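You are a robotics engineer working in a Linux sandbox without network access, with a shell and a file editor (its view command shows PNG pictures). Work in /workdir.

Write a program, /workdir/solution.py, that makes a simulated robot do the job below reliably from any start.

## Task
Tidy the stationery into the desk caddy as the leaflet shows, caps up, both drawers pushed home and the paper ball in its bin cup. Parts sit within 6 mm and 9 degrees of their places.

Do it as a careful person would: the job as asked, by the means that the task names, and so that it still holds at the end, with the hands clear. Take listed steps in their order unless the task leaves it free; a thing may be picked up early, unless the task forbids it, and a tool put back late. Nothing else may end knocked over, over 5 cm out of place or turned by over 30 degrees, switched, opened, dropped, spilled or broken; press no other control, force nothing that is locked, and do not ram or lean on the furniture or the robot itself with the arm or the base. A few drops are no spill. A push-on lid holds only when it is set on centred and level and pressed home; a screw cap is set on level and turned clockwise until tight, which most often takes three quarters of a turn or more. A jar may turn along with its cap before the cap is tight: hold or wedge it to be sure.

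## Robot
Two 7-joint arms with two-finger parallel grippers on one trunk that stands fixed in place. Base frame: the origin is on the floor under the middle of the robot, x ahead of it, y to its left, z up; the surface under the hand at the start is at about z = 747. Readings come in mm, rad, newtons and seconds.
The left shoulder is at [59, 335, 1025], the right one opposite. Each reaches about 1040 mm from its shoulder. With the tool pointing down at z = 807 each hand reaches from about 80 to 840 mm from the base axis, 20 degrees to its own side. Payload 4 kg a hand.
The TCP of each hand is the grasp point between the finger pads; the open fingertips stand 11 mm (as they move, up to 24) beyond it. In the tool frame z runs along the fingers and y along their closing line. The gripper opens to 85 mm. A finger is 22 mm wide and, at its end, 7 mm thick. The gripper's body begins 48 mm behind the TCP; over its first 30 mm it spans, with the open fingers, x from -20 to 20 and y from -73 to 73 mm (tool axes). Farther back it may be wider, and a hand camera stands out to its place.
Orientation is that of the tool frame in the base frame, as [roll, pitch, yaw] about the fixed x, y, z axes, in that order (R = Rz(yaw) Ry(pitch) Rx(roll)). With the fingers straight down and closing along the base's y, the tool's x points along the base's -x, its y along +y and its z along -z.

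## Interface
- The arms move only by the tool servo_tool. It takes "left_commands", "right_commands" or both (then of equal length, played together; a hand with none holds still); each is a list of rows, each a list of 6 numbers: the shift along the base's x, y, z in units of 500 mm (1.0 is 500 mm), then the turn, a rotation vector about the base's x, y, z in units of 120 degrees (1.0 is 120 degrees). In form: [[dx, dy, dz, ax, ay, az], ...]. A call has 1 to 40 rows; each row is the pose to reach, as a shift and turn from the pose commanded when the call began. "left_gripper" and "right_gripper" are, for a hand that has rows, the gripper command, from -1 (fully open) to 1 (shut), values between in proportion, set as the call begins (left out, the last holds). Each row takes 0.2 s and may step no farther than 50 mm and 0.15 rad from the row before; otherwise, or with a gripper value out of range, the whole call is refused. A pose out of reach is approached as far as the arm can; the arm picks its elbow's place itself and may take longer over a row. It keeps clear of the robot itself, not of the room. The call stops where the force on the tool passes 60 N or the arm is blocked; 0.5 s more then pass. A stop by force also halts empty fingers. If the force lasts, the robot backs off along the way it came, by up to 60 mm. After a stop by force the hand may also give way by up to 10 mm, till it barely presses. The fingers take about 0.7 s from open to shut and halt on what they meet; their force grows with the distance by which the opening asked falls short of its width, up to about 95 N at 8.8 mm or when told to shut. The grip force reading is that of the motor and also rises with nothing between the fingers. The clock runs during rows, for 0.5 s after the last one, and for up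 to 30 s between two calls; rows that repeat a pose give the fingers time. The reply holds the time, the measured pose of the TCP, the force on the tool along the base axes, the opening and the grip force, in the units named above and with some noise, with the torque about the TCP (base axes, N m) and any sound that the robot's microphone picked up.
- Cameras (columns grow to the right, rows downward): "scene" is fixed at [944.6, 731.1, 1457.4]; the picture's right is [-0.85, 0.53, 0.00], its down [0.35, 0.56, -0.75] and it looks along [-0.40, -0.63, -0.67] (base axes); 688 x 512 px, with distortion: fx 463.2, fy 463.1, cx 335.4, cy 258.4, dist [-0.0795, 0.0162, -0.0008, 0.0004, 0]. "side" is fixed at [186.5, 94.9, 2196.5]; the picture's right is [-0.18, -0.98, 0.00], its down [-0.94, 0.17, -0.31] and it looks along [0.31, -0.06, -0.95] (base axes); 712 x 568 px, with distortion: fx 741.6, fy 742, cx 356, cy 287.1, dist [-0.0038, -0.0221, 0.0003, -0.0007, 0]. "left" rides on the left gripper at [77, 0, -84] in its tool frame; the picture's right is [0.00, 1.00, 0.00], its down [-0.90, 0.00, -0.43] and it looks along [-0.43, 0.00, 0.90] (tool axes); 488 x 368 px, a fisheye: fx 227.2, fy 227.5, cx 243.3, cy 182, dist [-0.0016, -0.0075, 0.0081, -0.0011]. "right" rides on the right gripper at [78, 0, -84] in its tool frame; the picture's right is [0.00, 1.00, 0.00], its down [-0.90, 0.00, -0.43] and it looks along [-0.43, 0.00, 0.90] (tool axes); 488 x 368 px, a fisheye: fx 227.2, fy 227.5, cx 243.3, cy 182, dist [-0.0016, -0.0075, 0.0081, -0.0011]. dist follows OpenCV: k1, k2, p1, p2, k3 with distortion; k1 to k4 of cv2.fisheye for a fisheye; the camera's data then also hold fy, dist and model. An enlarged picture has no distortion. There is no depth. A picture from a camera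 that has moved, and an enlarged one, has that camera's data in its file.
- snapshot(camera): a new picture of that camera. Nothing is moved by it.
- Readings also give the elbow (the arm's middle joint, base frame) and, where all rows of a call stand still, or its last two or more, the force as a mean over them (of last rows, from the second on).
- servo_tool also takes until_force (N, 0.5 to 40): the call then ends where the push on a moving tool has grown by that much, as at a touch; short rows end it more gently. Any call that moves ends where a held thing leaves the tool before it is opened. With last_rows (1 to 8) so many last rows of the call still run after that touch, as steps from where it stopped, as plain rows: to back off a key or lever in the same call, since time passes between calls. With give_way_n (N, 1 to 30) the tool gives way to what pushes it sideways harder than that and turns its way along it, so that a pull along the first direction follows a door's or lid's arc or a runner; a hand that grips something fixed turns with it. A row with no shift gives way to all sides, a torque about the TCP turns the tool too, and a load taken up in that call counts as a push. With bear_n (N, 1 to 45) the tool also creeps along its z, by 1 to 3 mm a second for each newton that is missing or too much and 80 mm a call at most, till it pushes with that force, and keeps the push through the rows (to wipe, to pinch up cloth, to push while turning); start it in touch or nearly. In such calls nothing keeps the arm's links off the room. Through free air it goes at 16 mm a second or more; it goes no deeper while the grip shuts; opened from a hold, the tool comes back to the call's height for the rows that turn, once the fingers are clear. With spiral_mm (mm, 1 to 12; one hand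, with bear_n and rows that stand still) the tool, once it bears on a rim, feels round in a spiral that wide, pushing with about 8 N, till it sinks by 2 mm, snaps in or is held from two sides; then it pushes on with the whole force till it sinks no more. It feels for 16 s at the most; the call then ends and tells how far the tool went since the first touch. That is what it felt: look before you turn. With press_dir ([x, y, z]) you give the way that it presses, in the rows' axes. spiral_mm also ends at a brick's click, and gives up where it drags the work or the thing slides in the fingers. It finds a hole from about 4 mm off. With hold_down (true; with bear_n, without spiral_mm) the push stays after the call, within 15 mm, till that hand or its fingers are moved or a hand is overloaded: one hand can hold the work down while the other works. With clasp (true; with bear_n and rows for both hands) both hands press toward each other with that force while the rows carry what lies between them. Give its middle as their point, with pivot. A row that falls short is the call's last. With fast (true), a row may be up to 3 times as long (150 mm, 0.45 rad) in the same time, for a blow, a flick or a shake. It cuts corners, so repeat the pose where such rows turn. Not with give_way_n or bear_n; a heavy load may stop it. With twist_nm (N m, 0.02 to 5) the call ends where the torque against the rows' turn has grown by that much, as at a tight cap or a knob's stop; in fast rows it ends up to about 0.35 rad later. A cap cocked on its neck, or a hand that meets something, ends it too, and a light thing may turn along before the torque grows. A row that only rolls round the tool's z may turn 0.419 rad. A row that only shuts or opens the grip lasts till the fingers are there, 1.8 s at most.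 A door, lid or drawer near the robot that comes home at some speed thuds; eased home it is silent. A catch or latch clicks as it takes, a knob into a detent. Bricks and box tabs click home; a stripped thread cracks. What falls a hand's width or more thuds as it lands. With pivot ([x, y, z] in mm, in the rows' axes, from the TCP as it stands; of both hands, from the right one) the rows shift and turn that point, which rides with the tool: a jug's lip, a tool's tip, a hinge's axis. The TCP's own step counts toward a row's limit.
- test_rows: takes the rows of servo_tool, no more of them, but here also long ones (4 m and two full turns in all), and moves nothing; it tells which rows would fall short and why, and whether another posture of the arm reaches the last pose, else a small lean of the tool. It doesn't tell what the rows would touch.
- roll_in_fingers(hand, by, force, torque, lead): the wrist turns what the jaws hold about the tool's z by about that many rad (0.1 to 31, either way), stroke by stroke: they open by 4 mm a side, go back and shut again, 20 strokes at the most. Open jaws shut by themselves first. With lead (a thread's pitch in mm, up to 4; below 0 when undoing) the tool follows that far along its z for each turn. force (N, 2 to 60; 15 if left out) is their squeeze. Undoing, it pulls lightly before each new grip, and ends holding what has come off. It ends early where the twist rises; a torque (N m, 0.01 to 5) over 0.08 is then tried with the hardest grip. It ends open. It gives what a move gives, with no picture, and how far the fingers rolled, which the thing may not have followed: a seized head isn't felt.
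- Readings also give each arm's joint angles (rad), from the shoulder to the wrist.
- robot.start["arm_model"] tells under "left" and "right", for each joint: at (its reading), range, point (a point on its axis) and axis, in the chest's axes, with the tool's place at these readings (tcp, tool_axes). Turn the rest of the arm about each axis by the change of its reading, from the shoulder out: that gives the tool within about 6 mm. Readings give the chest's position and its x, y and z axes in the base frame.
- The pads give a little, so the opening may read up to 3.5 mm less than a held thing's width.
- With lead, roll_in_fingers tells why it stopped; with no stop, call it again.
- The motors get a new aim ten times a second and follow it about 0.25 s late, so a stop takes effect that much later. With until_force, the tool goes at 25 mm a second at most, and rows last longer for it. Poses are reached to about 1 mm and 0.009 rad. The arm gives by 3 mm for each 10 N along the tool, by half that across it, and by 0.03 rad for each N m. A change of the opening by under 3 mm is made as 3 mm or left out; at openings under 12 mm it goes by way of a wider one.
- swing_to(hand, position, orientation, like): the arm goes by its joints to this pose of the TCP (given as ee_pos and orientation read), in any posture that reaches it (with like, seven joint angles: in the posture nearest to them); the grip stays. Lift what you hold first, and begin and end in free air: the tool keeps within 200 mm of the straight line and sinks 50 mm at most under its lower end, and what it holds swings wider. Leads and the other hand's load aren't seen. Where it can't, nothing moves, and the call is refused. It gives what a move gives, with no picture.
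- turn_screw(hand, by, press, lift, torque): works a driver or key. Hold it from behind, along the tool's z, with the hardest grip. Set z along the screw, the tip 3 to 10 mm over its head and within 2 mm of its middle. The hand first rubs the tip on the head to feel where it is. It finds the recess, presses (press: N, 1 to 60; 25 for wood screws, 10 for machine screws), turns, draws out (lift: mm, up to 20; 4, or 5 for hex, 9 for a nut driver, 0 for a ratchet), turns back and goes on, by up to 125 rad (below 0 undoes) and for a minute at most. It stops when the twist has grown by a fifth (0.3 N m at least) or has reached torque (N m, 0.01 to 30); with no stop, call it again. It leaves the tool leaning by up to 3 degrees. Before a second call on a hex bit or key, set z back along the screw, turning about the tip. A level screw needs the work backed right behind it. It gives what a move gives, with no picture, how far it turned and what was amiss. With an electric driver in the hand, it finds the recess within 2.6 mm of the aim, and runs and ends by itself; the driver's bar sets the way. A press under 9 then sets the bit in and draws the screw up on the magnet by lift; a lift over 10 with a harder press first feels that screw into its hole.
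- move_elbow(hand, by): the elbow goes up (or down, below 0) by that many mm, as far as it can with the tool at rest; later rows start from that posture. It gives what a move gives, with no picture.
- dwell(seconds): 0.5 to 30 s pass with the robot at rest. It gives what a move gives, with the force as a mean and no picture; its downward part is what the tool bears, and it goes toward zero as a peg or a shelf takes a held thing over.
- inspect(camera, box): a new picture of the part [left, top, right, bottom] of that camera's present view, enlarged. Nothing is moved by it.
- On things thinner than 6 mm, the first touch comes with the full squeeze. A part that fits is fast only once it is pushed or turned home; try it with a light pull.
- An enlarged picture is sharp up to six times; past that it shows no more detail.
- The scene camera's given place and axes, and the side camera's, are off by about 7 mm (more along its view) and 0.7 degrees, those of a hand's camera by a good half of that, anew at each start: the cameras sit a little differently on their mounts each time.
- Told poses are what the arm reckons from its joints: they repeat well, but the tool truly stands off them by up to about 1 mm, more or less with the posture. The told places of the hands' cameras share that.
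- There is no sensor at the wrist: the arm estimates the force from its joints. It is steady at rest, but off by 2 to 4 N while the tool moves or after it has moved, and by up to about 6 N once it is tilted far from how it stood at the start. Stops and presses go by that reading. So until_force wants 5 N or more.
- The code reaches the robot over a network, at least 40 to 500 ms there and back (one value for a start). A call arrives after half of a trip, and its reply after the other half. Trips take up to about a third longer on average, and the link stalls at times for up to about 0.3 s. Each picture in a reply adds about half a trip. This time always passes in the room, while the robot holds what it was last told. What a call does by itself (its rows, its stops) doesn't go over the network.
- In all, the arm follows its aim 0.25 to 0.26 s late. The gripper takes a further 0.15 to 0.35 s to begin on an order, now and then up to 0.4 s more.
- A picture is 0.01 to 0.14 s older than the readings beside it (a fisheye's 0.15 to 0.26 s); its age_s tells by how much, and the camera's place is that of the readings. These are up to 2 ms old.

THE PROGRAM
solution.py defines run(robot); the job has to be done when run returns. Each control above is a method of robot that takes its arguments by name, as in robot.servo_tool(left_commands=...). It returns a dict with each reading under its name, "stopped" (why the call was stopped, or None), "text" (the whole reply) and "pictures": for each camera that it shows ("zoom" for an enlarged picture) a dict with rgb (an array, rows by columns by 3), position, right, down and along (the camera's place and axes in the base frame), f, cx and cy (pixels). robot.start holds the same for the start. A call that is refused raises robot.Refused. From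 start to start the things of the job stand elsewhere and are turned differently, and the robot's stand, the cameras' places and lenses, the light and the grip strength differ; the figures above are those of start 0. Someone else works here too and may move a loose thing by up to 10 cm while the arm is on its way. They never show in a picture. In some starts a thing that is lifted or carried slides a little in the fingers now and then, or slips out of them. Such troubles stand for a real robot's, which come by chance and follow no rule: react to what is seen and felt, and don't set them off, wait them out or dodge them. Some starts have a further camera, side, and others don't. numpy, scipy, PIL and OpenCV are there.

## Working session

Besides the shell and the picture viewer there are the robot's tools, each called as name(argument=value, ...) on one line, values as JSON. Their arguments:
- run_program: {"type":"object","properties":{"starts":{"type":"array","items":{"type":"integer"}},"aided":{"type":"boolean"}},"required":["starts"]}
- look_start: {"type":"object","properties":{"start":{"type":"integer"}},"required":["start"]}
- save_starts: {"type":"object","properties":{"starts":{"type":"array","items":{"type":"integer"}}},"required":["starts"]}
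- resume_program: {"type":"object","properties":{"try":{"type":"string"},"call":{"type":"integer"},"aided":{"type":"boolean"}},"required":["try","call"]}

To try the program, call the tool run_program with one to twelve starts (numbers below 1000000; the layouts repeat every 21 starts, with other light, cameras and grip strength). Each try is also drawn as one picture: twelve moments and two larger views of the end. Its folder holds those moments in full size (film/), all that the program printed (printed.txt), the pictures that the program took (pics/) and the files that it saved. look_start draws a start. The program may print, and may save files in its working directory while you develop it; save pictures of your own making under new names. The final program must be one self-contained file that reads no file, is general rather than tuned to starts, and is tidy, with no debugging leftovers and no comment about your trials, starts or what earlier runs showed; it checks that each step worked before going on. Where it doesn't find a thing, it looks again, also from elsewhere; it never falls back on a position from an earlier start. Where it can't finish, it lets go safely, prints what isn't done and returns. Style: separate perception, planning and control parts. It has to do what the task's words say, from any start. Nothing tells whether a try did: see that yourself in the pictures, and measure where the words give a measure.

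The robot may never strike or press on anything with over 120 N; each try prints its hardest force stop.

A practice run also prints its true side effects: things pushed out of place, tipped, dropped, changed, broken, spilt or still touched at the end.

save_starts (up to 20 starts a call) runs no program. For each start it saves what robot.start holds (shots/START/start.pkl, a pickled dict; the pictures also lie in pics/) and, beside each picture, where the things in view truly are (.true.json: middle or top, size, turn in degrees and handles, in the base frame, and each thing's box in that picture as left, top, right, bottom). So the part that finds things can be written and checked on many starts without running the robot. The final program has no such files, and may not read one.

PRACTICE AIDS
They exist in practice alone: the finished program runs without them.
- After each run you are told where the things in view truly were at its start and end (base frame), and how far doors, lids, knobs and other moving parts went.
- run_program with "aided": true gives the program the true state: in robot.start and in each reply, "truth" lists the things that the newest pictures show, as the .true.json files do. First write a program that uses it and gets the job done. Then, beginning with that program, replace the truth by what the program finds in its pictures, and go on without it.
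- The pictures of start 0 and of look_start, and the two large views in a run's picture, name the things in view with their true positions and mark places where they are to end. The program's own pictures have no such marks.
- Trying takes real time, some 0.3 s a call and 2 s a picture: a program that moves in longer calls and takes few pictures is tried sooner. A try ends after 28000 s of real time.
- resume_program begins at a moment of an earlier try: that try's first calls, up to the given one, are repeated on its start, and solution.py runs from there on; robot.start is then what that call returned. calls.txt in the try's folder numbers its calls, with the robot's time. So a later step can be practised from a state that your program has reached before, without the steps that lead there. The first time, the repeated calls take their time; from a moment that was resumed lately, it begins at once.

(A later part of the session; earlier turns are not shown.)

```bash
cd /workdir && cat src/80_job.py
```

```text
def backed(tool, distance=BACK_OFF):
    return shifted(tool, -distance * tool[:3, 2])


def groping(jams, way):
    """How far to aim beside a seat after so many jams at its mouth: in a spiral round the way in."""
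    count = max(jams - 1, 0) % 10
    return 0.75 * np.sqrt(count) * turn(way, 2.4 * count) @ EX


class Tidier:
    """Puts the parts away one by one, checking each step and trying again after a setback."""

    TRIES = 8
    ROUNDS = 3
    PATIENCE = 3600.0  #DEV
    #FINAL PATIENCE = 5400.0    # s, after which no further try is begun

    def __init__(self, robot):
        self.hands, self.desk = Hands(robot), Desk()
        self.mover = Mover(self.hands, self.desk)
        self.scout = Scout(self.hands, self.mover, self.desk)
        self.planner = Planner(self.hands.arms, self.desk)
        self.jams = dict.fromkeys(self.desk.parts, 0)

    def tidy(self):
        if not dev_resume(self) and not self.persist(self.scout.explore):  #DEV
        #FINAL if not self.persist(self.scout.explore):
            return
        for _ in range(self.ROUNDS):
            for part in self.desk.parts:
                if not part.seated:
                    if dev_skip(part): continue  #DEV
                    dev_checkpoint(self, part)  #DEV
                    self.persist(self.put_away, part)
            self.let_go()
            self.persist(self.scout.review)
            if not [name for name in self.undone() if name in CONFIG.get('only', [name])]: return  #DEV
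            if not self.undone():
                return

    def undone(self):
        return [part.kind.name for part in self.desk.parts if not part.seated]

    def persist(self, step, *arguments):
        """Tries a step until it works, and gives whether it did; before each try, finds again what has strayed."""
        for _ in range(self.TRIES):
            if self.hands.reading["time_s"] > self.PATIENCE:
                raise Setback("too many setbacks")
            try:
                self.scout.recall()
                step(*arguments)
                return True
            except Setback as setback:
                dev_note('SETBACK', arguments[0] if arguments else None, str(setback))  #DEV
                print(f"Setback: {setback}")
        return False

    def put_away(self, part):
        desk, scout, mover = self.desk, self.scout, self.mover
        if mover.hold and not (mover.hold.part is part and self.planner.plan(part, self.planner.seats(part), mover.hold)[0]):
            self.let_go()
        scout.recall()
        scout.locate(desk.caddy if mover.hold else part)
        scout.audit(part)
        if mover.hold or not (desk.at_home(part) or desk.in_bay(part)):
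            if not mover.hold:
                self.clear_way(part)
            self.bring(part, lambda: self.planner.seats(part))
            if not part.kind.slides:
                part.pose = shifted(part.pose, -desk.offset(part)[0] * desk.way(part))
                scout.locate(part)
        if desk.in_bay(part):
            self.push_home(part)
        dev_note('DONE' if desk.at_home(part) else 'NOT HOME', part, np.round(desk.offset(part), 1))  #DEV
        if not desk.settle(part):
            raise Setback(f"the {part.kind.name} isn't home")

    def clear_way(self, part):
        """Moves aside the loose parts that keep a part from its seat, and the caddy if that isn't enough."""
        blockers = self.planner.blockers(part)
        if blockers is None:
            self.move_caddy()
            self.scout.locate(part)
            blockers = self.planner.blockers(part) or []
        self.set_aside(blockers, self.desk.footprint(self.desk.caddy.pose) + part.solids())

    def set_aside(self, parts, room):
        for part in parts:
            dev_note('blocker', part)  #DEV
            self.scout.locate(part)
            self.bring(part, lambda: self.planner.rests(part, room))

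    def move_caddy(self):
        """Drags the caddy by its cup to where the hands can work on it."""
        hands, mover, caddy = self.hands, self.mover, self.desk.caddy
        self.scout.locate(caddy)
        path = self.planner.haul()
        dev_note('HAUL', caddy, step_between(path[0], path[-1]) * [1, 1, 1, 57, 57, 57])  #DEV
        if sum(gap(path[0], path[-1])) < 1:
            raise Setback("the caddy stands well, but a part can't be got into it")
        self.set_aside(*self.planner.swept(path))
        side, grip = self.planner.handle(path)
        with self.fingers_round(caddy, side, path @ grip, CUP_WALL):
            hands.grip(side, 0)
            for tool in path[1:] @ grip:
                stuck = mover.line(side, shifted(tool, EZ), 6, 3 * TOUCH)
                caddy.pose = shifted(hands.pose(side), -EZ) @ inverse(grip)
                self.desk.follow_caddy()
                if stuck:
                    break
        self.open_and_back(side, CUP_WALL)
        self.scout.locate(caddy)
        dev_note('HAULED', caddy, step_between(path[-1], caddy.pose) * [1, 1, 1, 57, 57, 57])  #DEV

    def bring(self, part, goals):
        """Takes a part to one of the stops that `goals` lists, by way of the desk if need be."""
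        for _ in range(10):
            reaches, cost = self.planner.plan(part, goals(), self.mover.hold)
            dev_plan(part, reaches, cost)  #DEV
            if not reaches:
                raise Setback(f"no way to move the {part.kind.name}")
            if not self.mover.hold:
                self.take(part, reaches[0])
            elif self.put(reaches[0]) and len(reaches) == 1:
                return
        raise Setback(f"the {part.kind.name} won't come to its place")

    @contextmanager
    def fingers_round(self, thing, side, tools, width):
        """Brings open fingers round a thing at the first of some tool poses; a setback there takes them away again."""
        grip = inverse(thing.pose) @ tools[0]
        self.mover.rise(side)
        self.hands.grip(side, width + 2 * GAP)
        self.mover.go(side, [backed(tools[0]), *tools])
        pose = self.scout.glance(thing, side)
        if pose is None:
            raise Setback(f"the {thing.kind.name} isn't where it was")
        thing.pose = pose
        try:
            if self.mover.line(side, pose @ grip, 4, TOUCH, 1.5):
                raise Setback(f"the fingers met something at the {thing.kind.name}")
            yield
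        except Setback:
            self.open_and_back(side, width)
            raise

    def open_and_back(self, side, width):
        self.mover.hold = None
        self.hands.grip(side, width + 2 * GAP)
        self.mover.line(side, backed(self.hands.pose(side)), 8)

    def take(self, part, reach):
        hands, side, rise = self.hands, reach.side, reach.stop.lane[-1]
        with self.fingers_round(part, side, [reach.tool, shifted(reach.tool, rise)], reach.width):
            self.close(side, reach.width, part.kind)
        self.mover.hold = Hold(side, part, inverse(hands.pose(side)) @ part.pose, reach.width)
        self.mover.line(side, shifted(hands.pose(side), rise), 10)
        self.scout.measure_held()

    def close(self, side, width, kind):
        """Closes the fingers on a part of that width, no harder than it takes to hold it."""
        hands, last = self.hands, -2 * GAP
        for short, enough in kind.squeezes:
            if short - last < hands.LEAST_CHANGE:
                hands.grip(side, width + hands.LEAST_CHANGE)
            hands.grip(side, width - short)
            hands.settle()
            dev_note('squeeze', None, kind.name, round(hands.width(side) - width, 1), short, hands.pinch(side))  #DEV
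            if hands.width(side) > width + 4:
                break
            if hands.pinch(side) > enough:
                return
            last = short
        raise Setback(f"the fingers didn't close on the {kind.name} as they should")

    def put(self, reach):
        """Carries the held part to a stop and lets go; gives False if it has slid so that the plan no longer fits."""
        mover, hold, stop = self.mover, self.mover.hold, reach.stop
        goal = reach.tool @ hold.inside
        in_caddy = inverse(self.desk.caddy.pose) @ goal
        mover.go(hold.side, [*(shifted(reach.tool, offset) for offset in stop.lane[::-1]), backed(reach.tool)])
        if slid(self.scout.measure_held(1, stop.out is not None)):
            return False
        if stop.out is None:
            mover.line(hold.side, shifted(goal, 4 * EZ) @ inverse(hold.inside), 4, TOUCH)
            mover.line(hold.side, shifted(goal, -0.5 * EZ) @ inverse(hold.inside), 1, TOUCH)
        else:
            inserted = False
            try:
                inserted = not slid(gap(goal, self.desk.caddy.pose @ in_caddy)) and self.insert(in_caddy, stop)
            finally:
                if mover.hold and not inserted:
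                    self.draw_out()
            if not inserted:
                return False
        self.open_and_back(hold.side, hold.width)
        return True

    def insert(self, place, stop):
        """Leads the held part to a pose in the caddy's frame, watched by both cameras; gives whether it got there."""
        mover, desk, hold = self.mover, self.desk, self.mover.hold
        part = hold.part
        depth = part.kind.depth * part.scale - stop.out

        def goal():
            return desk.caddy.pose @ shifted(place, groping(self.jams[part], part.kind.way))

        def advance(short, pace, force=TOUCH):
            return mover.line(hold.side, shifted(goal(), short * desk.way(part)) @ inverse(hold.inside), pace, force)

        def watch(watches=1):
            """How far the part is short of its goal and beside its way, and whether it has slid."""
            slide = self.scout.measure_held(watches, True)
            miss = part.pose[:3, 3] - goal()[:3, 3]
            dev_note('miss', None, round(miss @ desk.way(part) - depth, 1), step_between(goal(), part.pose) * [1, 1, 1, 57, 57, 57])  #DEV
            return miss @ desk.way(part), np.linalg.norm(np.cross(miss, desk.way(part))), slid(slide)

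        if part.kind.slides:
            advance(depth + 14, 5)
            watch()
        for _ in range(5):
            advance(depth + 3, 4)
            _, beside, has_slid = watch(2 if self.jams[part] else 1)
            if has_slid:
                return False
            if beside > 0.4 * max(part.kind.leeway, 4):
                continue
            advance(max(depth - 7, 0), 1.5)
            short = watch()[0]
            dev_note('entered' if short < depth - 3 else 'JAM', None, round(short - depth, 1))  #DEV
            if short < depth - 3:
                if short > 5:
                    advance(4, 4)
                advance(-0.5, 1)
                return depth < 15 or watch()[0] < max(part.kind.leeway, 4, depth - 35)
            advance(depth + 5, 5, None)
            self.jams[part] += 1
        return False

    def draw_out(self):
        """Takes the held part straight back from its seat until it is clear of the caddy."""
        side, part = self.mover.hold.side, self.mover.hold.part
        length = part.kind.depth * part.scale + 14 - self.desk.offset(part)[0]
        if length > 2:
            self.mover.line(side, shifted(self.hands.pose(side), length * self.desk.way(part)), 6)

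    def let_go(self):
        """Sets down what is held: at a free place if there is a way to one, else straight below the hand."""
        mover = self.mover
        with suppress(Setback):
            if mover.hold:
                part = mover.hold.part
                self.bring(part, lambda: self.planner.rests(part))
        with suppress(Setback):
            if mover.hold:
                drop = mover.hold.part.solids().bounds()[0][2] - self.desk.level + 1
                mover.line(mover.hold.side, shifted(self.hands.pose(mover.hold.side), -drop * EZ), 4, TOUCH)
        if mover.hold:
            mover.hold.part.lose()
            self.open_and_back(mover.hold.side, mover.hold.width)

    def withdraw(self):
        """Leaves the hands empty and clear of everything."""
        with suppress(Setback):
            self.let_go()
        for side in SIDES:
            with suppress(Setback):
                self.mover.park(side, self.desk.caddy.pose)

    def push_home(self, drawer):
        """Pushes a drawer in by its knob with the shut fingers, till it is seen to be at its stop."""
        mover, desk = self.mover, self.desk
        for past in (2.0, 3.0, 4.5):
            stroke, way = desk.offset(drawer)[0] + 12, desk.way(drawer)
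            cost, side, tool = self.planner.push(drawer, stroke)
            if not np.isfinite(cost):
                raise Setback(f"no room to push the {drawer.kind.name}")
            mover.rise(side)
            self.hands.grip(side, 0)
            mover.go(side, [shifted(tool, stroke * way), tool])
            if not mover.line(side, shifted(tool, 3 * way), 4, TOUCH):
                mover.line(side, shifted(tool, -past * way), 0.8, 1.5 * TOUCH)
            out = (self.hands.pose(side) - tool)[:3, 3] @ way
            drawer.pose = desk.seat(drawer, max(out, 0))
            mover.line(side, shifted(tool, (out + 14) * way), 8)
            mover.rise(side)
            self.scout.measure_drawer(drawer)
            if drawer.seated or not desk.in_bay(drawer):
                return


def slid(slide):
    return slide[0] > 3.5 or slide[1] > 5


def run(robot):
    tidier = Tidier(robot)
    try:
        tidier.tidy()
    except Setback as setback:
        print(f"Giving up: {setback}")
    finally:
        tidier.withdraw()
        undone = tidier.undone()
        print("Not done: " + ", ".join(undone) if undone else "All parts are in the caddy.")
```

```bash
cd /workdir && cat src/00_head.py src/44_plan.py
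```

```text
"""Tidies the stationery into the desk caddy as its leaflet shows."""
import itertools
from contextlib import contextmanager, suppress
from dataclasses import dataclass, field
from functools import cached_property

import cv2
import numpy as np
from scipy import ndimage
from scipy.sparse.csgraph import dijkstra
from scipy.spatial.transform import Rotation


class Setback(Exception):
    """A step didn't go as planned."""


class Refusal(Setback):
    """The robot declined a move, and nothing moved."""
@dataclass
class Stop:
    """A pose at which a part is taken up or let go, with the offsets by which it leaves there."""
    pose: np.ndarray
    cost: float = 0.0
    out: float = None     # in the caddy: how far short of its seat
    lane: np.ndarray = None


@dataclass
class Reach:
    """One hand at one stop."""
    stop: Stop
    side: str
    tool: np.ndarray
    width: float


@dataclass
class Hold:
    """A part in a hand, with its pose in the tool's frame."""
    side: str
    part: Thing
    inside: np.ndarray
    width: float


class Planner:
    """Finds how to get a part to a goal, by way of the desk where one grip can't do it."""

    REGRIP = 2.5

    def __init__(self, arms, desk):
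        self.arms, self.desk = arms, desk
        self._grips = {}

    def grips(self, part):
        if part not in self._grips:
            self._grips[part] = all_grips(part)
        return self._grips[part]

    def seats(self, part):
        """The stops in the caddy. A drawer may be let go part way in, the ball above the cup's floor."""
        return [Stop(self.desk.seat(part, out), 0.01 * out, out) for out in part.kind.outs]

    def spots(self, part, shunned, count=12):
        """Free places on the desk that both hands reach well, spread apart and away from the shunned solids."""
        desk = self.desk
        hull = cv2.convexHull(desk.ground.astype(np.float32))
        points = grid(np.arange(360, 760, 20), np.arange(-540, 541, 20), [desk.level + 15])
        points = points[[cv2.pointPolygonTest(hull, tuple(point[:2]), True) > -30 for point in points]]
        room, apart = (solids.clearance(as_balls(points, part.radius), most)
                       for solids, most in ((desk.obstacles(part), 90), (shunned, 120)))
        costs = 0.008 * (90 - room) + 0.02 * (120 - apart) + 0.001 * np.linalg.norm(points[:, :2] - (500, 0), axis=1)
        chosen = []
        for i in np.argsort(costs):
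            spread = all(np.linalg.norm(points[i] - points[j]) > 75 for j in chosen)
            if min(room[i], apart[i]) > 4 and len(chosen) < count and spread:
                chosen.append(i)
        return points[chosen] - 15 * EZ, costs[chosen]

    def rests(self, part, shunned=Solids()):
        """The stops at which a part may be set down on the desk."""
        kind, stops = part.kind, []
        spots, costs = self.spots(part, shunned)
        level = kind.slides and part.pose[2, 2] > 0.9
        for rank, up in enumerate(kind.ups[:1 if level else kind.steady]):
            count = 12 // min(kind.turns, 12) if abs(up[2]) else 12
            for pose in part.resting(up, np.arange(count) * np.pi / 6):
                stops += [Stop(shifted(pose, spot), cost + 0.3 * (rank > 0)) for spot, cost in zip(spots, costs)]
        return stops

    def lane(self, part, stop, ignored=()):
        """The offsets along which a part leaves a stop for free air; None if something stands in that way."""
        desk, corners = self.desk, [np.zeros(3)]
        if stop.out is not None:
            corners.append(desk.way(part) * (part.kind.depth * part.scale - stop.out + 14))
        around, skin = desk.obstacles(part, *ignored), part.skin(stop.pose)
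        for rise in range(0 if corners[-1][2] else 45, 150, 15):
            top = corners[-1] + rise * EZ
            if around.clearance(skin + np.r_[top, 0]).min() > 10:
                break
        lane = np.array(corners + [top])
        if stop.out is not None:
            swept = skin + as_balls(along(lane, 12))[:, None]
            seated = [other for other in desk.parts if other.seated]
            if desk.solids(part, desk.caddy, *seated, *ignored).clearance(swept).min() < 5:
                return None
        return lane

    def rate(self, arm, tools, widths, lane, solids, opening=2 * GAP, floors=0.8):
        """Postures at the lane's end and their costs, for a hand that works at each of the tool poses."""
        joints, costs = np.zeros((len(tools), 2 * len(arm.SWIVELS), 7)), np.full((len(tools), 2 * len(arm.SWIVELS)), np.inf)
        back = -tools[:, None, :3, 2] * np.linspace(0, BACK_OFF, 4)[:, None] * (opening > 0)
        offsets = np.broadcast_to(along(lane, 18), (len(tools),) + along(lane, 18).shape)
        room, alive = np.full(len(tools), 8.0), np.arange(len(tools))
        for extra, shifts in ((opening, back[:, :1]), (opening, back[:, 1:]), (0, offsets)):
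            balls = carried(tools[alive], hand_balls(widths[alive] + extra))[:, None] + as_balls(shifts[alive])[:, :, None]
            floor = np.min(balls[..., 2] - balls[..., 3], (1, 2), initial=np.inf) - self.desk.level
            room[alive] = np.minimum(room[alive], solids.clearance(balls, 8).min((1, 2), initial=8))
            alive = alive[(room[alive] > 0.8) & (floor > np.broadcast_to(floors, len(tools))[alive])]
        if len(alive):
            poses = [shifted(tools[alive], shift) for shift in (back[alive, -1], *lane)]
            found, strains = (np.array(column) for column in zip(*map(arm.postures, poses)))
            strain = strains.max(0) + 0.3 * np.ptp(found, axis=0).max(-1) ** 2
            strain[np.ptp(found, axis=0).max(-1) > 1.1] = np.inf
            strain[solids.clearance(arm.link_balls(found[1])[1], 15).min(-1) < 12] = np.inf
            joints[alive], costs[alive] = found[-1], strain + 1.5 * (1 - room[alive, None] / 8) ** 2
        return joints, costs

    def guess(self, part, grips, stops):
        """A lower bound on the cost of each twin of each grip of each hand at each stop."""
        held = part.kind.twins[:, None] @ grips.tools
        low = carried(held, hand_balls(grips.widths)[:, LOWEST] + grips.floors[:, None, None] * (0, 0, 0, 1))
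        bounds = np.full((len(stops), len(self.arms)) + held.shape[:2], np.inf, np.float32)
        for bound, stop in zip(bounds, stops):
            down = held[..., :3, 2] @ -stop.pose[2, :3]
            fit_ = down > -0.1
            fit_[fit_] = np.min(low[fit_] @ np.r_[stop.pose[2, :3], -1], -1) + stop.pose[2, 3] > self.desk.level
            tools = stop.pose @ held[fit_]
            for row, arm in zip(bound, self.arms.values()):
                span = np.linalg.norm(arm.wrist(tools) - arm.shoulder, axis=-1)
                row[fit_] = np.where(span < arm.reach, 0.8 * (1 - down[fit_]) + (span / arm.reach) ** 12, np.inf)
            yield bound

    def push(self, drawer, stroke, ignored=()):
        """The cost, the side and the pose of the tool with shut fingers that best push a drawer home over a stroke."""
        desk = self.desk
        tools, way = desk.seat(drawer) @ pushes(drawer), desk.way(drawer)
        heights = tools[:, 2, 3] + fingertip(0) * tools[:, 2, 2] - desk.level
        lane = np.array([np.zeros(3), stroke * way, stroke * way + 50 * EZ])
        costs = [self.rate(arm, tools, np.zeros(len(tools)), lane, desk.obstacles(drawer, *ignored), 0)[1].min(-1)
                 + 1.5 * np.abs(0.3 + tools[:, :3, 2] @ way) + 0.03 * heights for arm in self.arms.values()]
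        hand, best = np.unravel_index(np.argmin(costs), np.shape(costs))
        return np.min(costs), list(self.arms)[hand], tools[best]

    def effort(self, part, ignored=()):
        """What it would cost to get a part into its seat if the ignored parts weren't there."""
        reaches, cost = self.plan(part, self.seats(part), ignored=ignored)
        if reaches and part.kind.slides:
            cost += self.push(part, reaches[-1].stop.out + 12, ignored)[0]
        return cost

    def blockers(self, part):
        """The fewest loose parts that have to go before a part can get to its seat; None if that doesn't help."""
        if np.isfinite(self.effort(part)):
            return []
        mouth = self.desk.seat(part, 100)[:3, 3]
        going = sorted((other for other in self.desk.loose() if other is not part),
                       key=lambda other: -min(np.linalg.norm(other.middle - site) for site in (mouth, part.middle)))
        cost = self.effort(part, going)
        if not np.isfinite(cost):
            return None
        for other in list(going):
            fewer = [each for each in going if each is not other]
            if self.effort(part, fewer) <= cost + self.REGRIP + 1:
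                going = fewer
        return going[::-1]

    def awkwardness(self, poses):
        """By how many mm the work at the caddy would be too far off, or too near the leaflet, at each of the poses."""
        desk = self.desk
        points = apply(poses, np.r_[grid((-75, 75), (-45, 45), [50]), grid((-30, 30), [FRONT - 90], [20])])
        shoulders = np.array([arm.shoulder for arm in self.arms.values()])
        spans = np.linalg.norm(points[:, :, None, :2] - shoulders[:, :2], axis=-1)
        room = (desk.leaflet + desk.unseen).clearance(as_balls(points), 130)
        return np.max([spans.min(-1) - 800, spans.max(-1) - 960, 125 - room], (0, 2))

    def haul(self):
        """The poses through which to drag the caddy to a handier place, by the least way and past the fewest parts."""
        desk, caddy = self.desk, self.desk.caddy
        cup = apply(caddy.pose, [np.r_[CUP, 0] * caddy.scale])[0]
        moves = grid(np.arange(-240, 81, 20), np.arange(-200, 201, 20), [0], np.radians(np.arange(-90, 91, 10)))
        moves = moves[:, None] * np.linspace(0, 1, 7)[:, None]
        paths = frame(turn(EZ, moves[..., 3]), cup + moves[..., :3]) @ shifted(caddy.pose, -cup)
        costs = np.linalg.norm(apply(paths[:, -1], [caddy.shape.centre])[:, 0] - caddy.middle, axis=1) / 50
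        costs += 2 * np.abs(moves[:, -1, 3]) + self.awkwardness(paths[:, -1]).clip(0) / 8
        best = np.argsort(costs)[:120]
        costs = costs[best] + [1.5 * len(self.swept(path)[0]) for path in paths[best]]
        return paths[best[costs.argmin()]]

    def swept(self, path):
        """The loose parts that lie in the room that the caddy needs along a path, and that room."""
        solids = sum((self.desk.caddy.shape.solids.placed(pose, self.desk.caddy.scale) for pose in path[1:]),
                     self.desk.footprint(path[-1]))
        return [part for part in self.desk.loose() if solids.clearance(part.skin(part.pose), 9).min() < 8], solids

    def handle(self, path):
        """The side, and the tool's pose in the caddy's frame, that best drag the caddy along a path."""
        desk, grips = self.desk, cup_grips(self.desk.caddy)
        riding, widths = [part for part in desk.parts if part.seated], np.full(len(grips), CUP_WALL)
        lane, costs = np.array([np.zeros(3), 10 * EZ]), []
        for arm in self.arms.values():
            rated = [self.rate(arm, path[0] @ grips, widths, lane, desk.obstacles(desk.caddy))]
            rated += [self.rate(arm, pose @ grips, widths, lane, desk.obstacles(desk.caddy, *riding)) for pose in path[3::3]]
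            joints, strains = (np.array(column) for column in zip(*rated))
            costs.append(np.min(strains.max(0) + 0.3 * np.ptp(joints, axis=0).max(-1) ** 2, -1) + grips[:, 2, 2])
        if not np.isfinite(np.min(costs)):
            raise Setback("no hand can drag the caddy")
        hand, best = np.unravel_index(np.argmin(costs), np.shape(costs))
        return list(self.arms)[hand], grips[best]

    def plan(self, part, goals, hold=None, ignored=()):
        """The reaches, in turn taking up and letting go, that bring the part to one of the goals, and their cost."""
        if not goals:
            return None, np.inf
        grips, solids = self.grips(part), self.desk.obstacles(part, *ignored)
        if hold:
            grips = grips + Grips(inverse(hold.inside)[None], [hold.width], [0.0], [-2.0])
        search = Regrips(self, part, grips, solids, ignored)
        start = None if hold else search.add([Stop(part.pose)])[0]
        first = np.full((len(self.arms), len(grips.costs)), np.inf if hold else 0.0)
        if hold:
            first[list(self.arms).index(hold.side), -1] = 0
        ends = search.add(goals)
        reaches, cost = search.best(start, first.ravel(), [], ends)
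        if cost > self.REGRIP + 3:
            between = search.add(self.rests(part))
            reaches, cost = search.best(start, first.ravel(), between, ends)
        return reaches, cost


def along(corners, step):
    """Points at most a step apart on the lines through the corners."""
    pieces = [np.linspace(a, b, int(np.linalg.norm(b - a) / step) + 2)[1:] for a, b in zip(corners, corners[1:])]
    return np.concatenate([corners[:1], *pieces])


class Regrips:
    """A cheapest-way search over stops and holds (a hand with a grip) that checks only what it comes to use."""

    def __init__(self, planner, part, grips, solids, ignored):
        self.planner, self.part, self.grips, self.solids, self.ignored = planner, part, grips, solids, ignored
        self.stops = []
        self.costs = np.zeros((0, len(planner.arms) * len(grips.costs)), np.float32)
        self.twins = np.zeros(self.costs.shape, np.int8)     # the best twin, or -1 while unchecked
        self.hold_costs = np.tile(grips.costs, len(planner.arms)).astype(np.float32)
        self.bounds = []

    def add(self, stops):
        costs = [bound.min(1).ravel() for bound in self.planner.guess(self.part, self.grips, stops)]
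        self.costs = np.r_[self.costs, np.reshape(costs, (-1, self.costs.shape[1]))]
        self.twins = np.r_[self.twins, np.full((len(stops), self.costs.shape[1]), -1, np.int8)]
        self.stops += stops
        return list(range(len(self.stops) - len(stops), len(self.stops)))

    def check(self, index, holds):
        """Replaces the guessed costs of some holds at a stop by the true ones."""
        stop, count = self.stops[index], len(self.grips.costs)
        if stop.lane is None:
            stop.lane = self.planner.lane(self.part, stop, self.ignored)
        if stop.lane is None:
            self.costs[index], self.twins[index] = np.inf, 0
            return
        bounds = next(self.planner.guess(self.part, self.grips, [stop]))
        for hand, arm in enumerate(self.planner.arms.values()):
            grips = holds[holds // count == hand] % count
            costs = bounds[hand][:, grips]
            twin, column = np.nonzero(np.isfinite(costs))
            tools = stop.pose @ self.part.kind.twins[twin] @ self.grips.tools[grips[column]]
            costs[twin, column] += self.planner.rate(arm, tools, self.grips.widths[grips[column]], stop.lane,
                                                     self.solids, floors=self.grips.floors[grips[column]])[1].min(-1)
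            self.costs[index, hand * count + grips] = costs.min(0)
            self.twins[index, hand * count + grips] = costs.argmin(0)

    def cheapest(self, start, first, between, ends):
        """The cheapest chain as things are known: its links (stop, hold, cost of each hold there) and its cost."""
        fixed = np.array([stop.cost for stop in self.stops], np.float32)[:, None]
        so_far = [(first if start is None else self.costs[start]) + self.hold_costs]
        arrivals, middle = [], self.costs[between]
        for _ in range(3 if between else 0):
            arrivals.append((so_far[-1] + middle).min(1, keepdims=True) + fixed[between] + self.planner.REGRIP)
            so_far.append((arrivals[-1] + middle).min(0) + self.hold_costs)
        totals = np.array(so_far)[:, None] + (self.costs[ends] + fixed[ends])
        layer, end, hold = np.unravel_index(totals.argmin(), totals.shape)
        links = [(ends[end], hold, totals[layer, end])]
        for layer in range(layer, 0, -1):
            row = np.argmin(arrivals[layer - 1][:, 0] + middle[:, hold])
            links.append((between[row], hold, links[-1][2] - so_far[layer] + middle[row] + self.hold_costs))
            hold = np.argmin(so_far[layer - 1] + middle[row])
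            links.append((between[row], hold, so_far[layer - 1] + middle[row]))
        if start is not None:
            links.append((start, hold, links[-1][2]))
        return links[::-1], totals.min()

    def best(self, start, first, between, ends):
        for _ in range(400):
            with np.errstate(invalid="ignore"):
                links, cost = self.cheapest(start, first, between, ends)
            unchecked = [link for link in links if self.twins[link[:2]] < 0]
            if not np.isfinite(cost):
                break
            if not unchecked:
                return [self.reach(index, hold) for index, hold, _ in links], float(cost)
            outer = [link for link in unchecked if link[0] not in between]
            for index, hold, merits in outer or unchecked:
                open_ = np.flatnonzero((self.twins[index] < 0) & np.isfinite(merits))
                batch = (300 if outer else 60) // int(np.sqrt(self.part.kind.turns))
                self.check(index, np.union1d(open_[np.argsort(merits[open_])[:batch]], [hold]))
        return None, np.inf

    def reach(self, index, hold):
        hand, grip = divmod(hold, len(self.grips.costs))
        stop = self.stops[index]
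        tool = stop.pose @ self.part.kind.twins[self.twins[index, hold]] @ self.grips.tools[grip]
        return Reach(stop, list(self.planner.arms)[hand], tool, self.grips.widths[grip])
```

```bash
cd /workdir && cat src/70_scout.py
```

```text
# ======================================================================================
# The job
# ======================================================================================

class Scout:
    """Moves the hand cameras about to find the things and to keep the beliefs about them true."""

    SURE = 0.45     # the grade from which a thing counts as found
    GONE = 0.28     # the support under which a thing isn't where it is expected
    SEARCH_ORDER = ("punch", "stapler", "memo block", "staple box", "paste stick", "green marker", "orange marker",
                    "black drawer", "tape", "grey drawer", "correction fluid", "paper ball")
    AREA = np.array([(300, -720), (980, 700)])

    def __init__(self, hands, mover, desk):
        self.hands, self.mover, self.desk = hands, mover, desk
        self.outlooks = itertools.cycle(((0, 480), (-50, 420), (30, 450)))

    def look(self, points, sought, wish, sides=SIDES, distances=(230, 300, 400), staying=0.0):
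        sides = [side for side in sides if not self.mover.holds(side)]
        return self.hands.zoom(self.mover.face(points, sought, wish, sides, distances, staying), points)

    def survey(self):
        """Overlapping views of the desk from above, each time from other places."""
        views, (ahead, height) = [], next(self.outlooks)
        for side in (side for side in SIDES if not self.mover.holds(side)):
            arm = self.hands.arms[side]
            for x, y, tilt in ((480, 80, 15), (720, 80, 28), (720, 240, 28), (720, 400, 28), (480, 400, 15), (480, 240, 15)):
                axes = turn(EX, arm.outward * y / 2700) @ turn(EY, ahead / height - np.radians(tilt)) @ np.diag([1.0, -1, -1])
                eye = np.array([x + ahead, arm.outward * y, self.desk.level + height])
                self.mover.go(side, [frame(axes, eye - axes @ arm.camera[:3, 3])])
                views.append(self.hands.picture(side, (144, 10, 344, 210), height + 20))
        return views

    def explore(self):
        """Finds the leaflet, the caddy and the parts, and how the cameras truly sit."""
        desk, tiles = self.desk, self.survey()
        for camera in self.hands.cameras.values():
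            camera.white = np.median([view.image[::8, ::8] for view in tiles if view.camera is camera], (0, 1, 2))
        desk.leaflet = find_leaflet(tiles, desk.level)
        self.find_caddy(tiles)
        desk.fence([desk.caddy], 120)
        self.calibrate()
        desk.leaflet = find_leaflet(tiles, desk.level)
        parts, grades = sorted(desk.parts, key=lambda part: self.SEARCH_ORDER.index(part.kind.name)), {}
        for part in parts:
            part.scale = desk.caddy.scale
            for grades[part], part.pose in next(self.candidates(part, tiles, self.AREA))[:1]:
                part.known = True
            dev_note('tiles', part, round(grades.get(part, 0), 2))  #DEV
        doubtful = [part for part in parts if grades.get(part, 0) < 0.6 or part.kind.name in self.SEARCH_ORDER[-2:]]
        desk.fence([desk.caddy, *(part for part in parts if part not in doubtful)], 120)
        for part in doubtful:
            if not (part.known and self.examine(part)):
                self.search(part, tiles, self.AREA)
        desk.fence([desk.caddy, *desk.loose()])

    def find_caddy(self, tiles):
        desk, ranked = self.desk, []
        for pose in sightings(desk.caddy, tiles, desk.leaflet, *self.AREA, desk.level, [EZ])[:3]:
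            guess = Thing(desk.caddy.kind, pose)
            views = [view for view in tiles if view.shows(guess.middle[None], desk.leaflet)[0]]
            fit([guess], views, {guess: doubt(10, (0.5, 0.5, 3), 0.03)} | fresh_errors(views, 2, 0.3),
                desk.leaflet, (8, 5, 3, 1.5))
            ranked.append((grade(guess, views, desk.leaflet), guess))
            fresh_errors(views)
        dev_note('caddy', None, [round(c[0], 2) for c in ranked])  #DEV
        if not ranked:
            raise Setback("the caddy isn't to be seen")
        best = best_first(ranked)[0][1]
        desk.caddy.pose, desk.caddy.scale = best.pose, best.scale
        desk.caddy.known = desk.caddy.oriented = True

    def calibrate(self):
        """Measures the caddy, the desk's height and the cameras' mounts together, from widely differing views."""
        desk, caddy, views = self.desk, self.desk.caddy, []
        for side in SIDES[::-1]:
            own = []
            for distances in ((330, 400), (450, 520), (300, 360), (380, 480)):
                own.append(self.look(caddy.outside(), [caddy], unlike(own, caddy.middle), [side], distances, 9))
            self.mover.park(side, caddy.pose)
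            views += own
        score = fit_mounts(caddy, views, desk.leaflet)
        dev_note('calibrated', caddy, round(score, 2), caddy.pose[2, 3].round(1), [step_between(np.eye(4), c.pose) * [1, 1, 1, 57, 57, 57] for c in self.hands.cameras.values()])  #DEV
        dev_show('cal', [caddy], views, desk.leaflet)  #DEV
        if score < 0.5:
            for camera in self.hands.cameras.values():
                camera.pose = np.eye(4)
            raise Setback("the views of the caddy don't agree")
        desk.level = apply(caddy.pose, grid((-85, 85), (-65, 65), [0]) * caddy.scale)[:, 2].min()

    def others(self, thing):
        """The solids that may hide a thing."""
        return self.desk.solids(thing, grow=0.5)

    def rank(self, thing, poses, views, reaches=(4, 2, 1, 0.5), measure=grade):
        """Each pose of a resting thing fitted to the views, with its grade, the best first."""
        others, ranked = self.others(thing), []
        for pose in poses:
            guess = Thing(thing.kind, pose, thing.scale)
            seen = views if len(views) < 5 else best_views(guess.middle, views, others, 4)
            height = guess.solids().bounds()[0][2] - self.desk.level
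            guess.pose, tilt = shifted(pose, -height * (height < -2.5) * EZ), 2.0 if height > 3 else 0.2
            likely = doubt(5, 6) if guess.askew else doubt((5, 5, 0.7), (tilt, tilt, 6))
            fit([guess], seen, {guess: likely} | fresh_errors(seen), others, reaches)
            ranked.append((measure(guess, seen, others), guess.pose))
            fresh_errors(seen)
        return best_first(ranked)

    def guesses(self, thing, views, area):
        """Batches of likely poses: flat on the desk, the usual side up first; any way up; flat on the caddy."""
        desk, others, ups = self.desk, self.others(thing), thing.kind.ups
        yield sightings(thing, views, others, *area, desk.level, ups[:1])
        if thing is not desk.caddy:
            yield sightings(thing, views, others, *area, desk.level, ups[1:])
            yield tumbles(thing, views, others, desk.room, *np.c_[area, (desk.level, desk.level + 140)])
            top = np.clip(np.array(desk.caddy.solids().bounds())[:, :2], *area)
            for height in (CADDY_TOP, TRAY, FLOOR):
                yield sightings(thing, views, others, *top, desk.level + height * thing.scale, ups)

    def candidates(self, thing, views, area):
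        """Batches of graded poses at which a thing may rest, neither afloat nor inside another thing."""
        for poses in self.guesses(thing, views, area):
            yield [entry for entry in self.rank(thing, poses, views, (4, 2, 1.2)) if self.desk.bears(thing, entry[1])]

    def examine(self, thing):
        """Looks closely at a resting thing, settles its pose and which way round it lies; gives whether it is there."""
        first = unlike([], thing.middle) if thing.oriented else along_axis(np.cross(EZ, thing.lengthwise), 45)
        views = [self.look(thing.outside(8), [thing], first)]
        while True:
            views.append(self.look(thing.outside(8), [thing], unlike(views, thing.middle)))
            if thing.oriented:
                ranked = self.rank(thing, [thing.pose], views, measure=support)
                if ranked[0][0] < 0.65:
                    ranked += self.rank(thing, [thing.pose], views, (1.5, 0.8, 0.5), support)
                    ranked = best_first(ranked + self.rank(thing, shoves(thing, views), views, measure=support))[:1]
            else:
                ranked = best_first((score - 0.05 * (pose[2, 2] < -0.9), pose)
                                    for score, pose in self.rank(thing, thing.nearby(), views))
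                ranked = [ranked[0], *(entry for entry in ranked if likeness_gap(thing, entry[1], ranked[0][1])[1] > 90)]
            best, thing.pose = ranked[0]
            dev_note('examine', thing, thing.oriented, [round(c[0], 2) for c in ranked[:6]], round(np.degrees(np.arccos(thing.pose[2, 2].clip(-1, 1)))))  #DEV
            clear = best > self.SURE and all(other < best - 0.04 for other, _ in ranked[1:])
            if clear or len(views) == 4 or best < 0.6 * self.SURE:
                dev_show('examine', [thing], views, self.others(thing))  #DEV
                thing.known = thing.oriented = best > self.SURE
                thing.strayed &= not thing.known
                return thing.known

    def search(self, thing, views, area):
        """Examines the poses that the views suggest for a thing, the convincing ones at once; gives whether it is found."""
        last, ranked = thing.pose, []
        thing.known = thing.oriented = False
        dev_search(self, thing, views, area)  #DEV

        def confirmed(pose):
            thing.pose, thing.known = pose, True
            if not self.examine(thing):
                thing.pose = last
            return thing.known

        for batch in self.candidates(thing, views, area):
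            dev_note('search', None, thing.kind.name, [(round(c[0], 2), Thing(thing.kind, c[1]).middle.round(), round(np.degrees(np.arccos(c[1][2, 2].clip(-1, 1))))) for c in batch[:3]])  #DEV
            if batch and batch[0][0] > 0.7 and confirmed(batch.pop(0)[1]):
                return True
            ranked += [entry for entry in batch if entry[0] > 0.2]
        return any(map(confirmed, distinct(thing, best_first(ranked))))

    def find(self, thing):
        """Finds a thing that isn't where it was thought to be: near there first, then anywhere."""
        if thing.strayed:
            place, reach = np.r_[thing.middle[:2], self.desk.level + 15], 100 + min(thing.radius, 60)
            points, views = place + reach * grid((-1, 0, 1), (-1, 0, 1), [0]), []
            for _ in range(3):
                views.append(self.look(points, [self.desk.caddy], from_above(unlike(views, place)), distances=(390, 450)))
            if self.search(thing, views, np.array([place[:2] - reach, place[:2] + reach])):
                return
        if not self.search(thing, self.survey(), self.AREA):
            thing.strayed = False
            raise Setback(f"the {thing.kind.name} isn't to be seen")

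    def locate(self, thing):
        """Makes sure of a resting thing's pose, seeking it if it has gone."""
        if thing.known and not self.examine(thing):
            thing.lose()
        if not thing.known:
            self.find(thing)
        if thing is self.desk.caddy:
            self.desk.follow_caddy()

    def recall(self):
        """Finds again whatever has strayed."""
        for thing in [self.desk.caddy, *self.desk.parts]:
            if thing.strayed:
                self.locate(thing)

    def glance(self, thing, side):
        """A resting thing's pose as one camera sees it from where it is; None if the thing isn't there."""
        view = self.hands.zoom(side, thing.outside(6))
        score, pose = self.rank(thing, [thing.pose], [view], (3, 1.5, 0.8), support)[0]
        distance, angle = likeness_gap(thing, pose, thing.pose)
        dev_note('glance', thing, round(score, 2), round(distance, 1), round(angle, 1))  #DEV
        dev_show('glance', [Thing(thing.kind, pose, thing.scale)], [view], self.others(thing))  #DEV
        return pose if score > self.GONE and distance < 2.5 + 4 * score and angle < 6 else None

    def audit(self, part):
        """Checks those things round a part and round the caddy that the cameras can see from where they are."""
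        desk = self.desk
        for thing in [desk.caddy, *desk.loose()]:
            near = min(np.linalg.norm(thing.middle - site.middle) for site in (part, desk.caddy)) < 260
            sides = [side for side in SIDES if self.mover.unseen(side, thing.outside(3), thing) < 0.3]
            if thing is not part and near and sides and all(self.glance(thing, side) is None for side in sides):
                self.locate(thing)

    def widened(self, view, wanted=True):
        """A view just taken and, if wanted, one of the whole caddy from the same place."""
        return [view, self.hands.zoom(view.camera.side, self.desk.caddy.outside())] if wanted else [view]

    def measure_held(self, watches=0, caddy=False):
        """Measures how the part sits in the hand, by its own camera and by so many views of the other one.

        With `caddy`, the caddy is measured in the same views. Gives how far the part had slid (mm, degrees).
        """
        hands, desk, hold = self.hands, self.desk, self.mover.hold
        part, tool = hold.part, hands.pose(hold.side)
        things, points = ([part, desk.caddy], np.r_[part.outside(3), desk.mouth(part)]) if caddy else ([part], part.outside(8))
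        views = self.widened(hands.zoom(hold.side, points), caddy)
        wish, staying = across_grip(tool, views[0].eye - points.mean(0)), -0.4
        for _ in range(watches):
            views += self.widened(self.look(points, [part], wish, staying=staying), caddy)
            wish, staying = unlike(views[-1:], points.mean(0)), 9

        def fitted(thing, pose, others):
            for each in things:
                each.pose = pose if each is thing else others[each]
            doubts = fresh_errors(views)
            if not part.kind.crumpled:
                doubts[part] = doubt((3, 0.5, 3), (0.6, 4, 0.6), axes=tool[:3, :3])
            if caddy:
                doubts[desk.caddy] = doubt((1.5, 1.5, 0.3), (0.05, 0.05, 0.5))
            fit(things, views, doubts, desk.solids(*things), (3, 1.5, 0.8, 0.5))
            return support(thing, views, self.others(thing)), thing.pose

        def settle(thing, expected, rivals):
            """Fits a thing where it is expected and, if that isn't convincing, at rival poses; gives the support."""
            before = {each: each.pose for each in things}
            score, pose = fitted(thing, expected, before)
            if score > 0.6 or thing.kind.crumpled:
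                return score
            thing.pose = expected
            ranked = [(score + 0.05, pose), *(fitted(thing, rival, before) for rival in rivals())]
            return fitted(thing, best_first(ranked)[0][1], before)[0]

        expected = tool @ hold.inside
        settle(part, expected, lambda: slips(part, tool, views))
        caddy_gone = caddy and settle(desk.caddy, desk.caddy.pose, lambda: shoves(desk.caddy, views)) < self.GONE
        hold.inside = inverse(tool) @ part.pose
        desk.follow_caddy()
        dev_note('held', part, round(support(part, views, self.others(part)), 2), step_between(expected, part.pose) * [1, 1, 1, 57, 57, 57], caddy and round(support(desk.caddy, views, self.others(desk.caddy)), 2))  #DEV
        dev_show('held', things, views, desk.solids(*things))  #DEV
        self.mover.check_hold()
        if caddy_gone:
            desk.caddy.strayed = True
            raise Setback("the caddy isn't where it was")
        return likeness_gap(part, expected, part.pose)

    def measure_drawer(self, drawer):
        """Measures a drawer in its bay together with the caddy."""
        desk, points = self.desk, self.desk.mouth(drawer)
        views = self.widened(self.look(points, [drawer], along_axis(desk.caddy.pose[:3, 0], 55)))
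        views += self.widened(self.look(points, [drawer], unlike(views, points.mean(0))))
        doubts = {drawer: doubt((0.6, 3, 0.4), (0.4, 0.3, 0.6), axes=desk.caddy.pose[:3, :3]),
                  desk.caddy: doubt((2, 2, 0.3), (0.05, 0.05, 1))} | fresh_errors(views)
        fit([drawer, desk.caddy], views, doubts, desk.solids(drawer, desk.caddy), (4, 2, 1, 0.5))
        desk.settle(drawer)
        desk.follow_caddy()
        dev_note('drawer', drawer, np.round(desk.offset(drawer), 1), round(support(drawer, views, self.others(drawer)), 2))  #DEV
        dev_show('drawer', [drawer, desk.caddy], views, desk.solids(drawer, desk.caddy))  #DEV

    def review(self):
        """Looks over the caddy once more; a part that has left its place no longer counts as put away."""
        desk, caddy = self.desk, self.desk.caddy
        self.locate(caddy)
        points, views = np.r_[caddy.outside(), caddy.middle + [80 * EZ]], []
        for _ in range(3):
            views.append(self.look(points, [caddy, *desk.parts], from_above(unlike(views, caddy.middle)), distances=(400,)))
        for part in (part for part in desk.parts if part.seated):
            if part.kind.slides:
                self.measure_drawer(part)
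                continue
            score, pose = self.rank(part, [part.pose], views, (3, 1.5, 0.8), support)[0]
            dev_note('review', part, round(score, 2), np.round(likeness_gap(part, pose, part.pose), 1))  #DEV
            if score < self.SURE or likeness_gap(part, pose, part.pose)[0] > 3:
                self.locate(part)
                desk.settle(part)
        dev_show('review', desk.parts, views, caddy.solids())  #DEV
```

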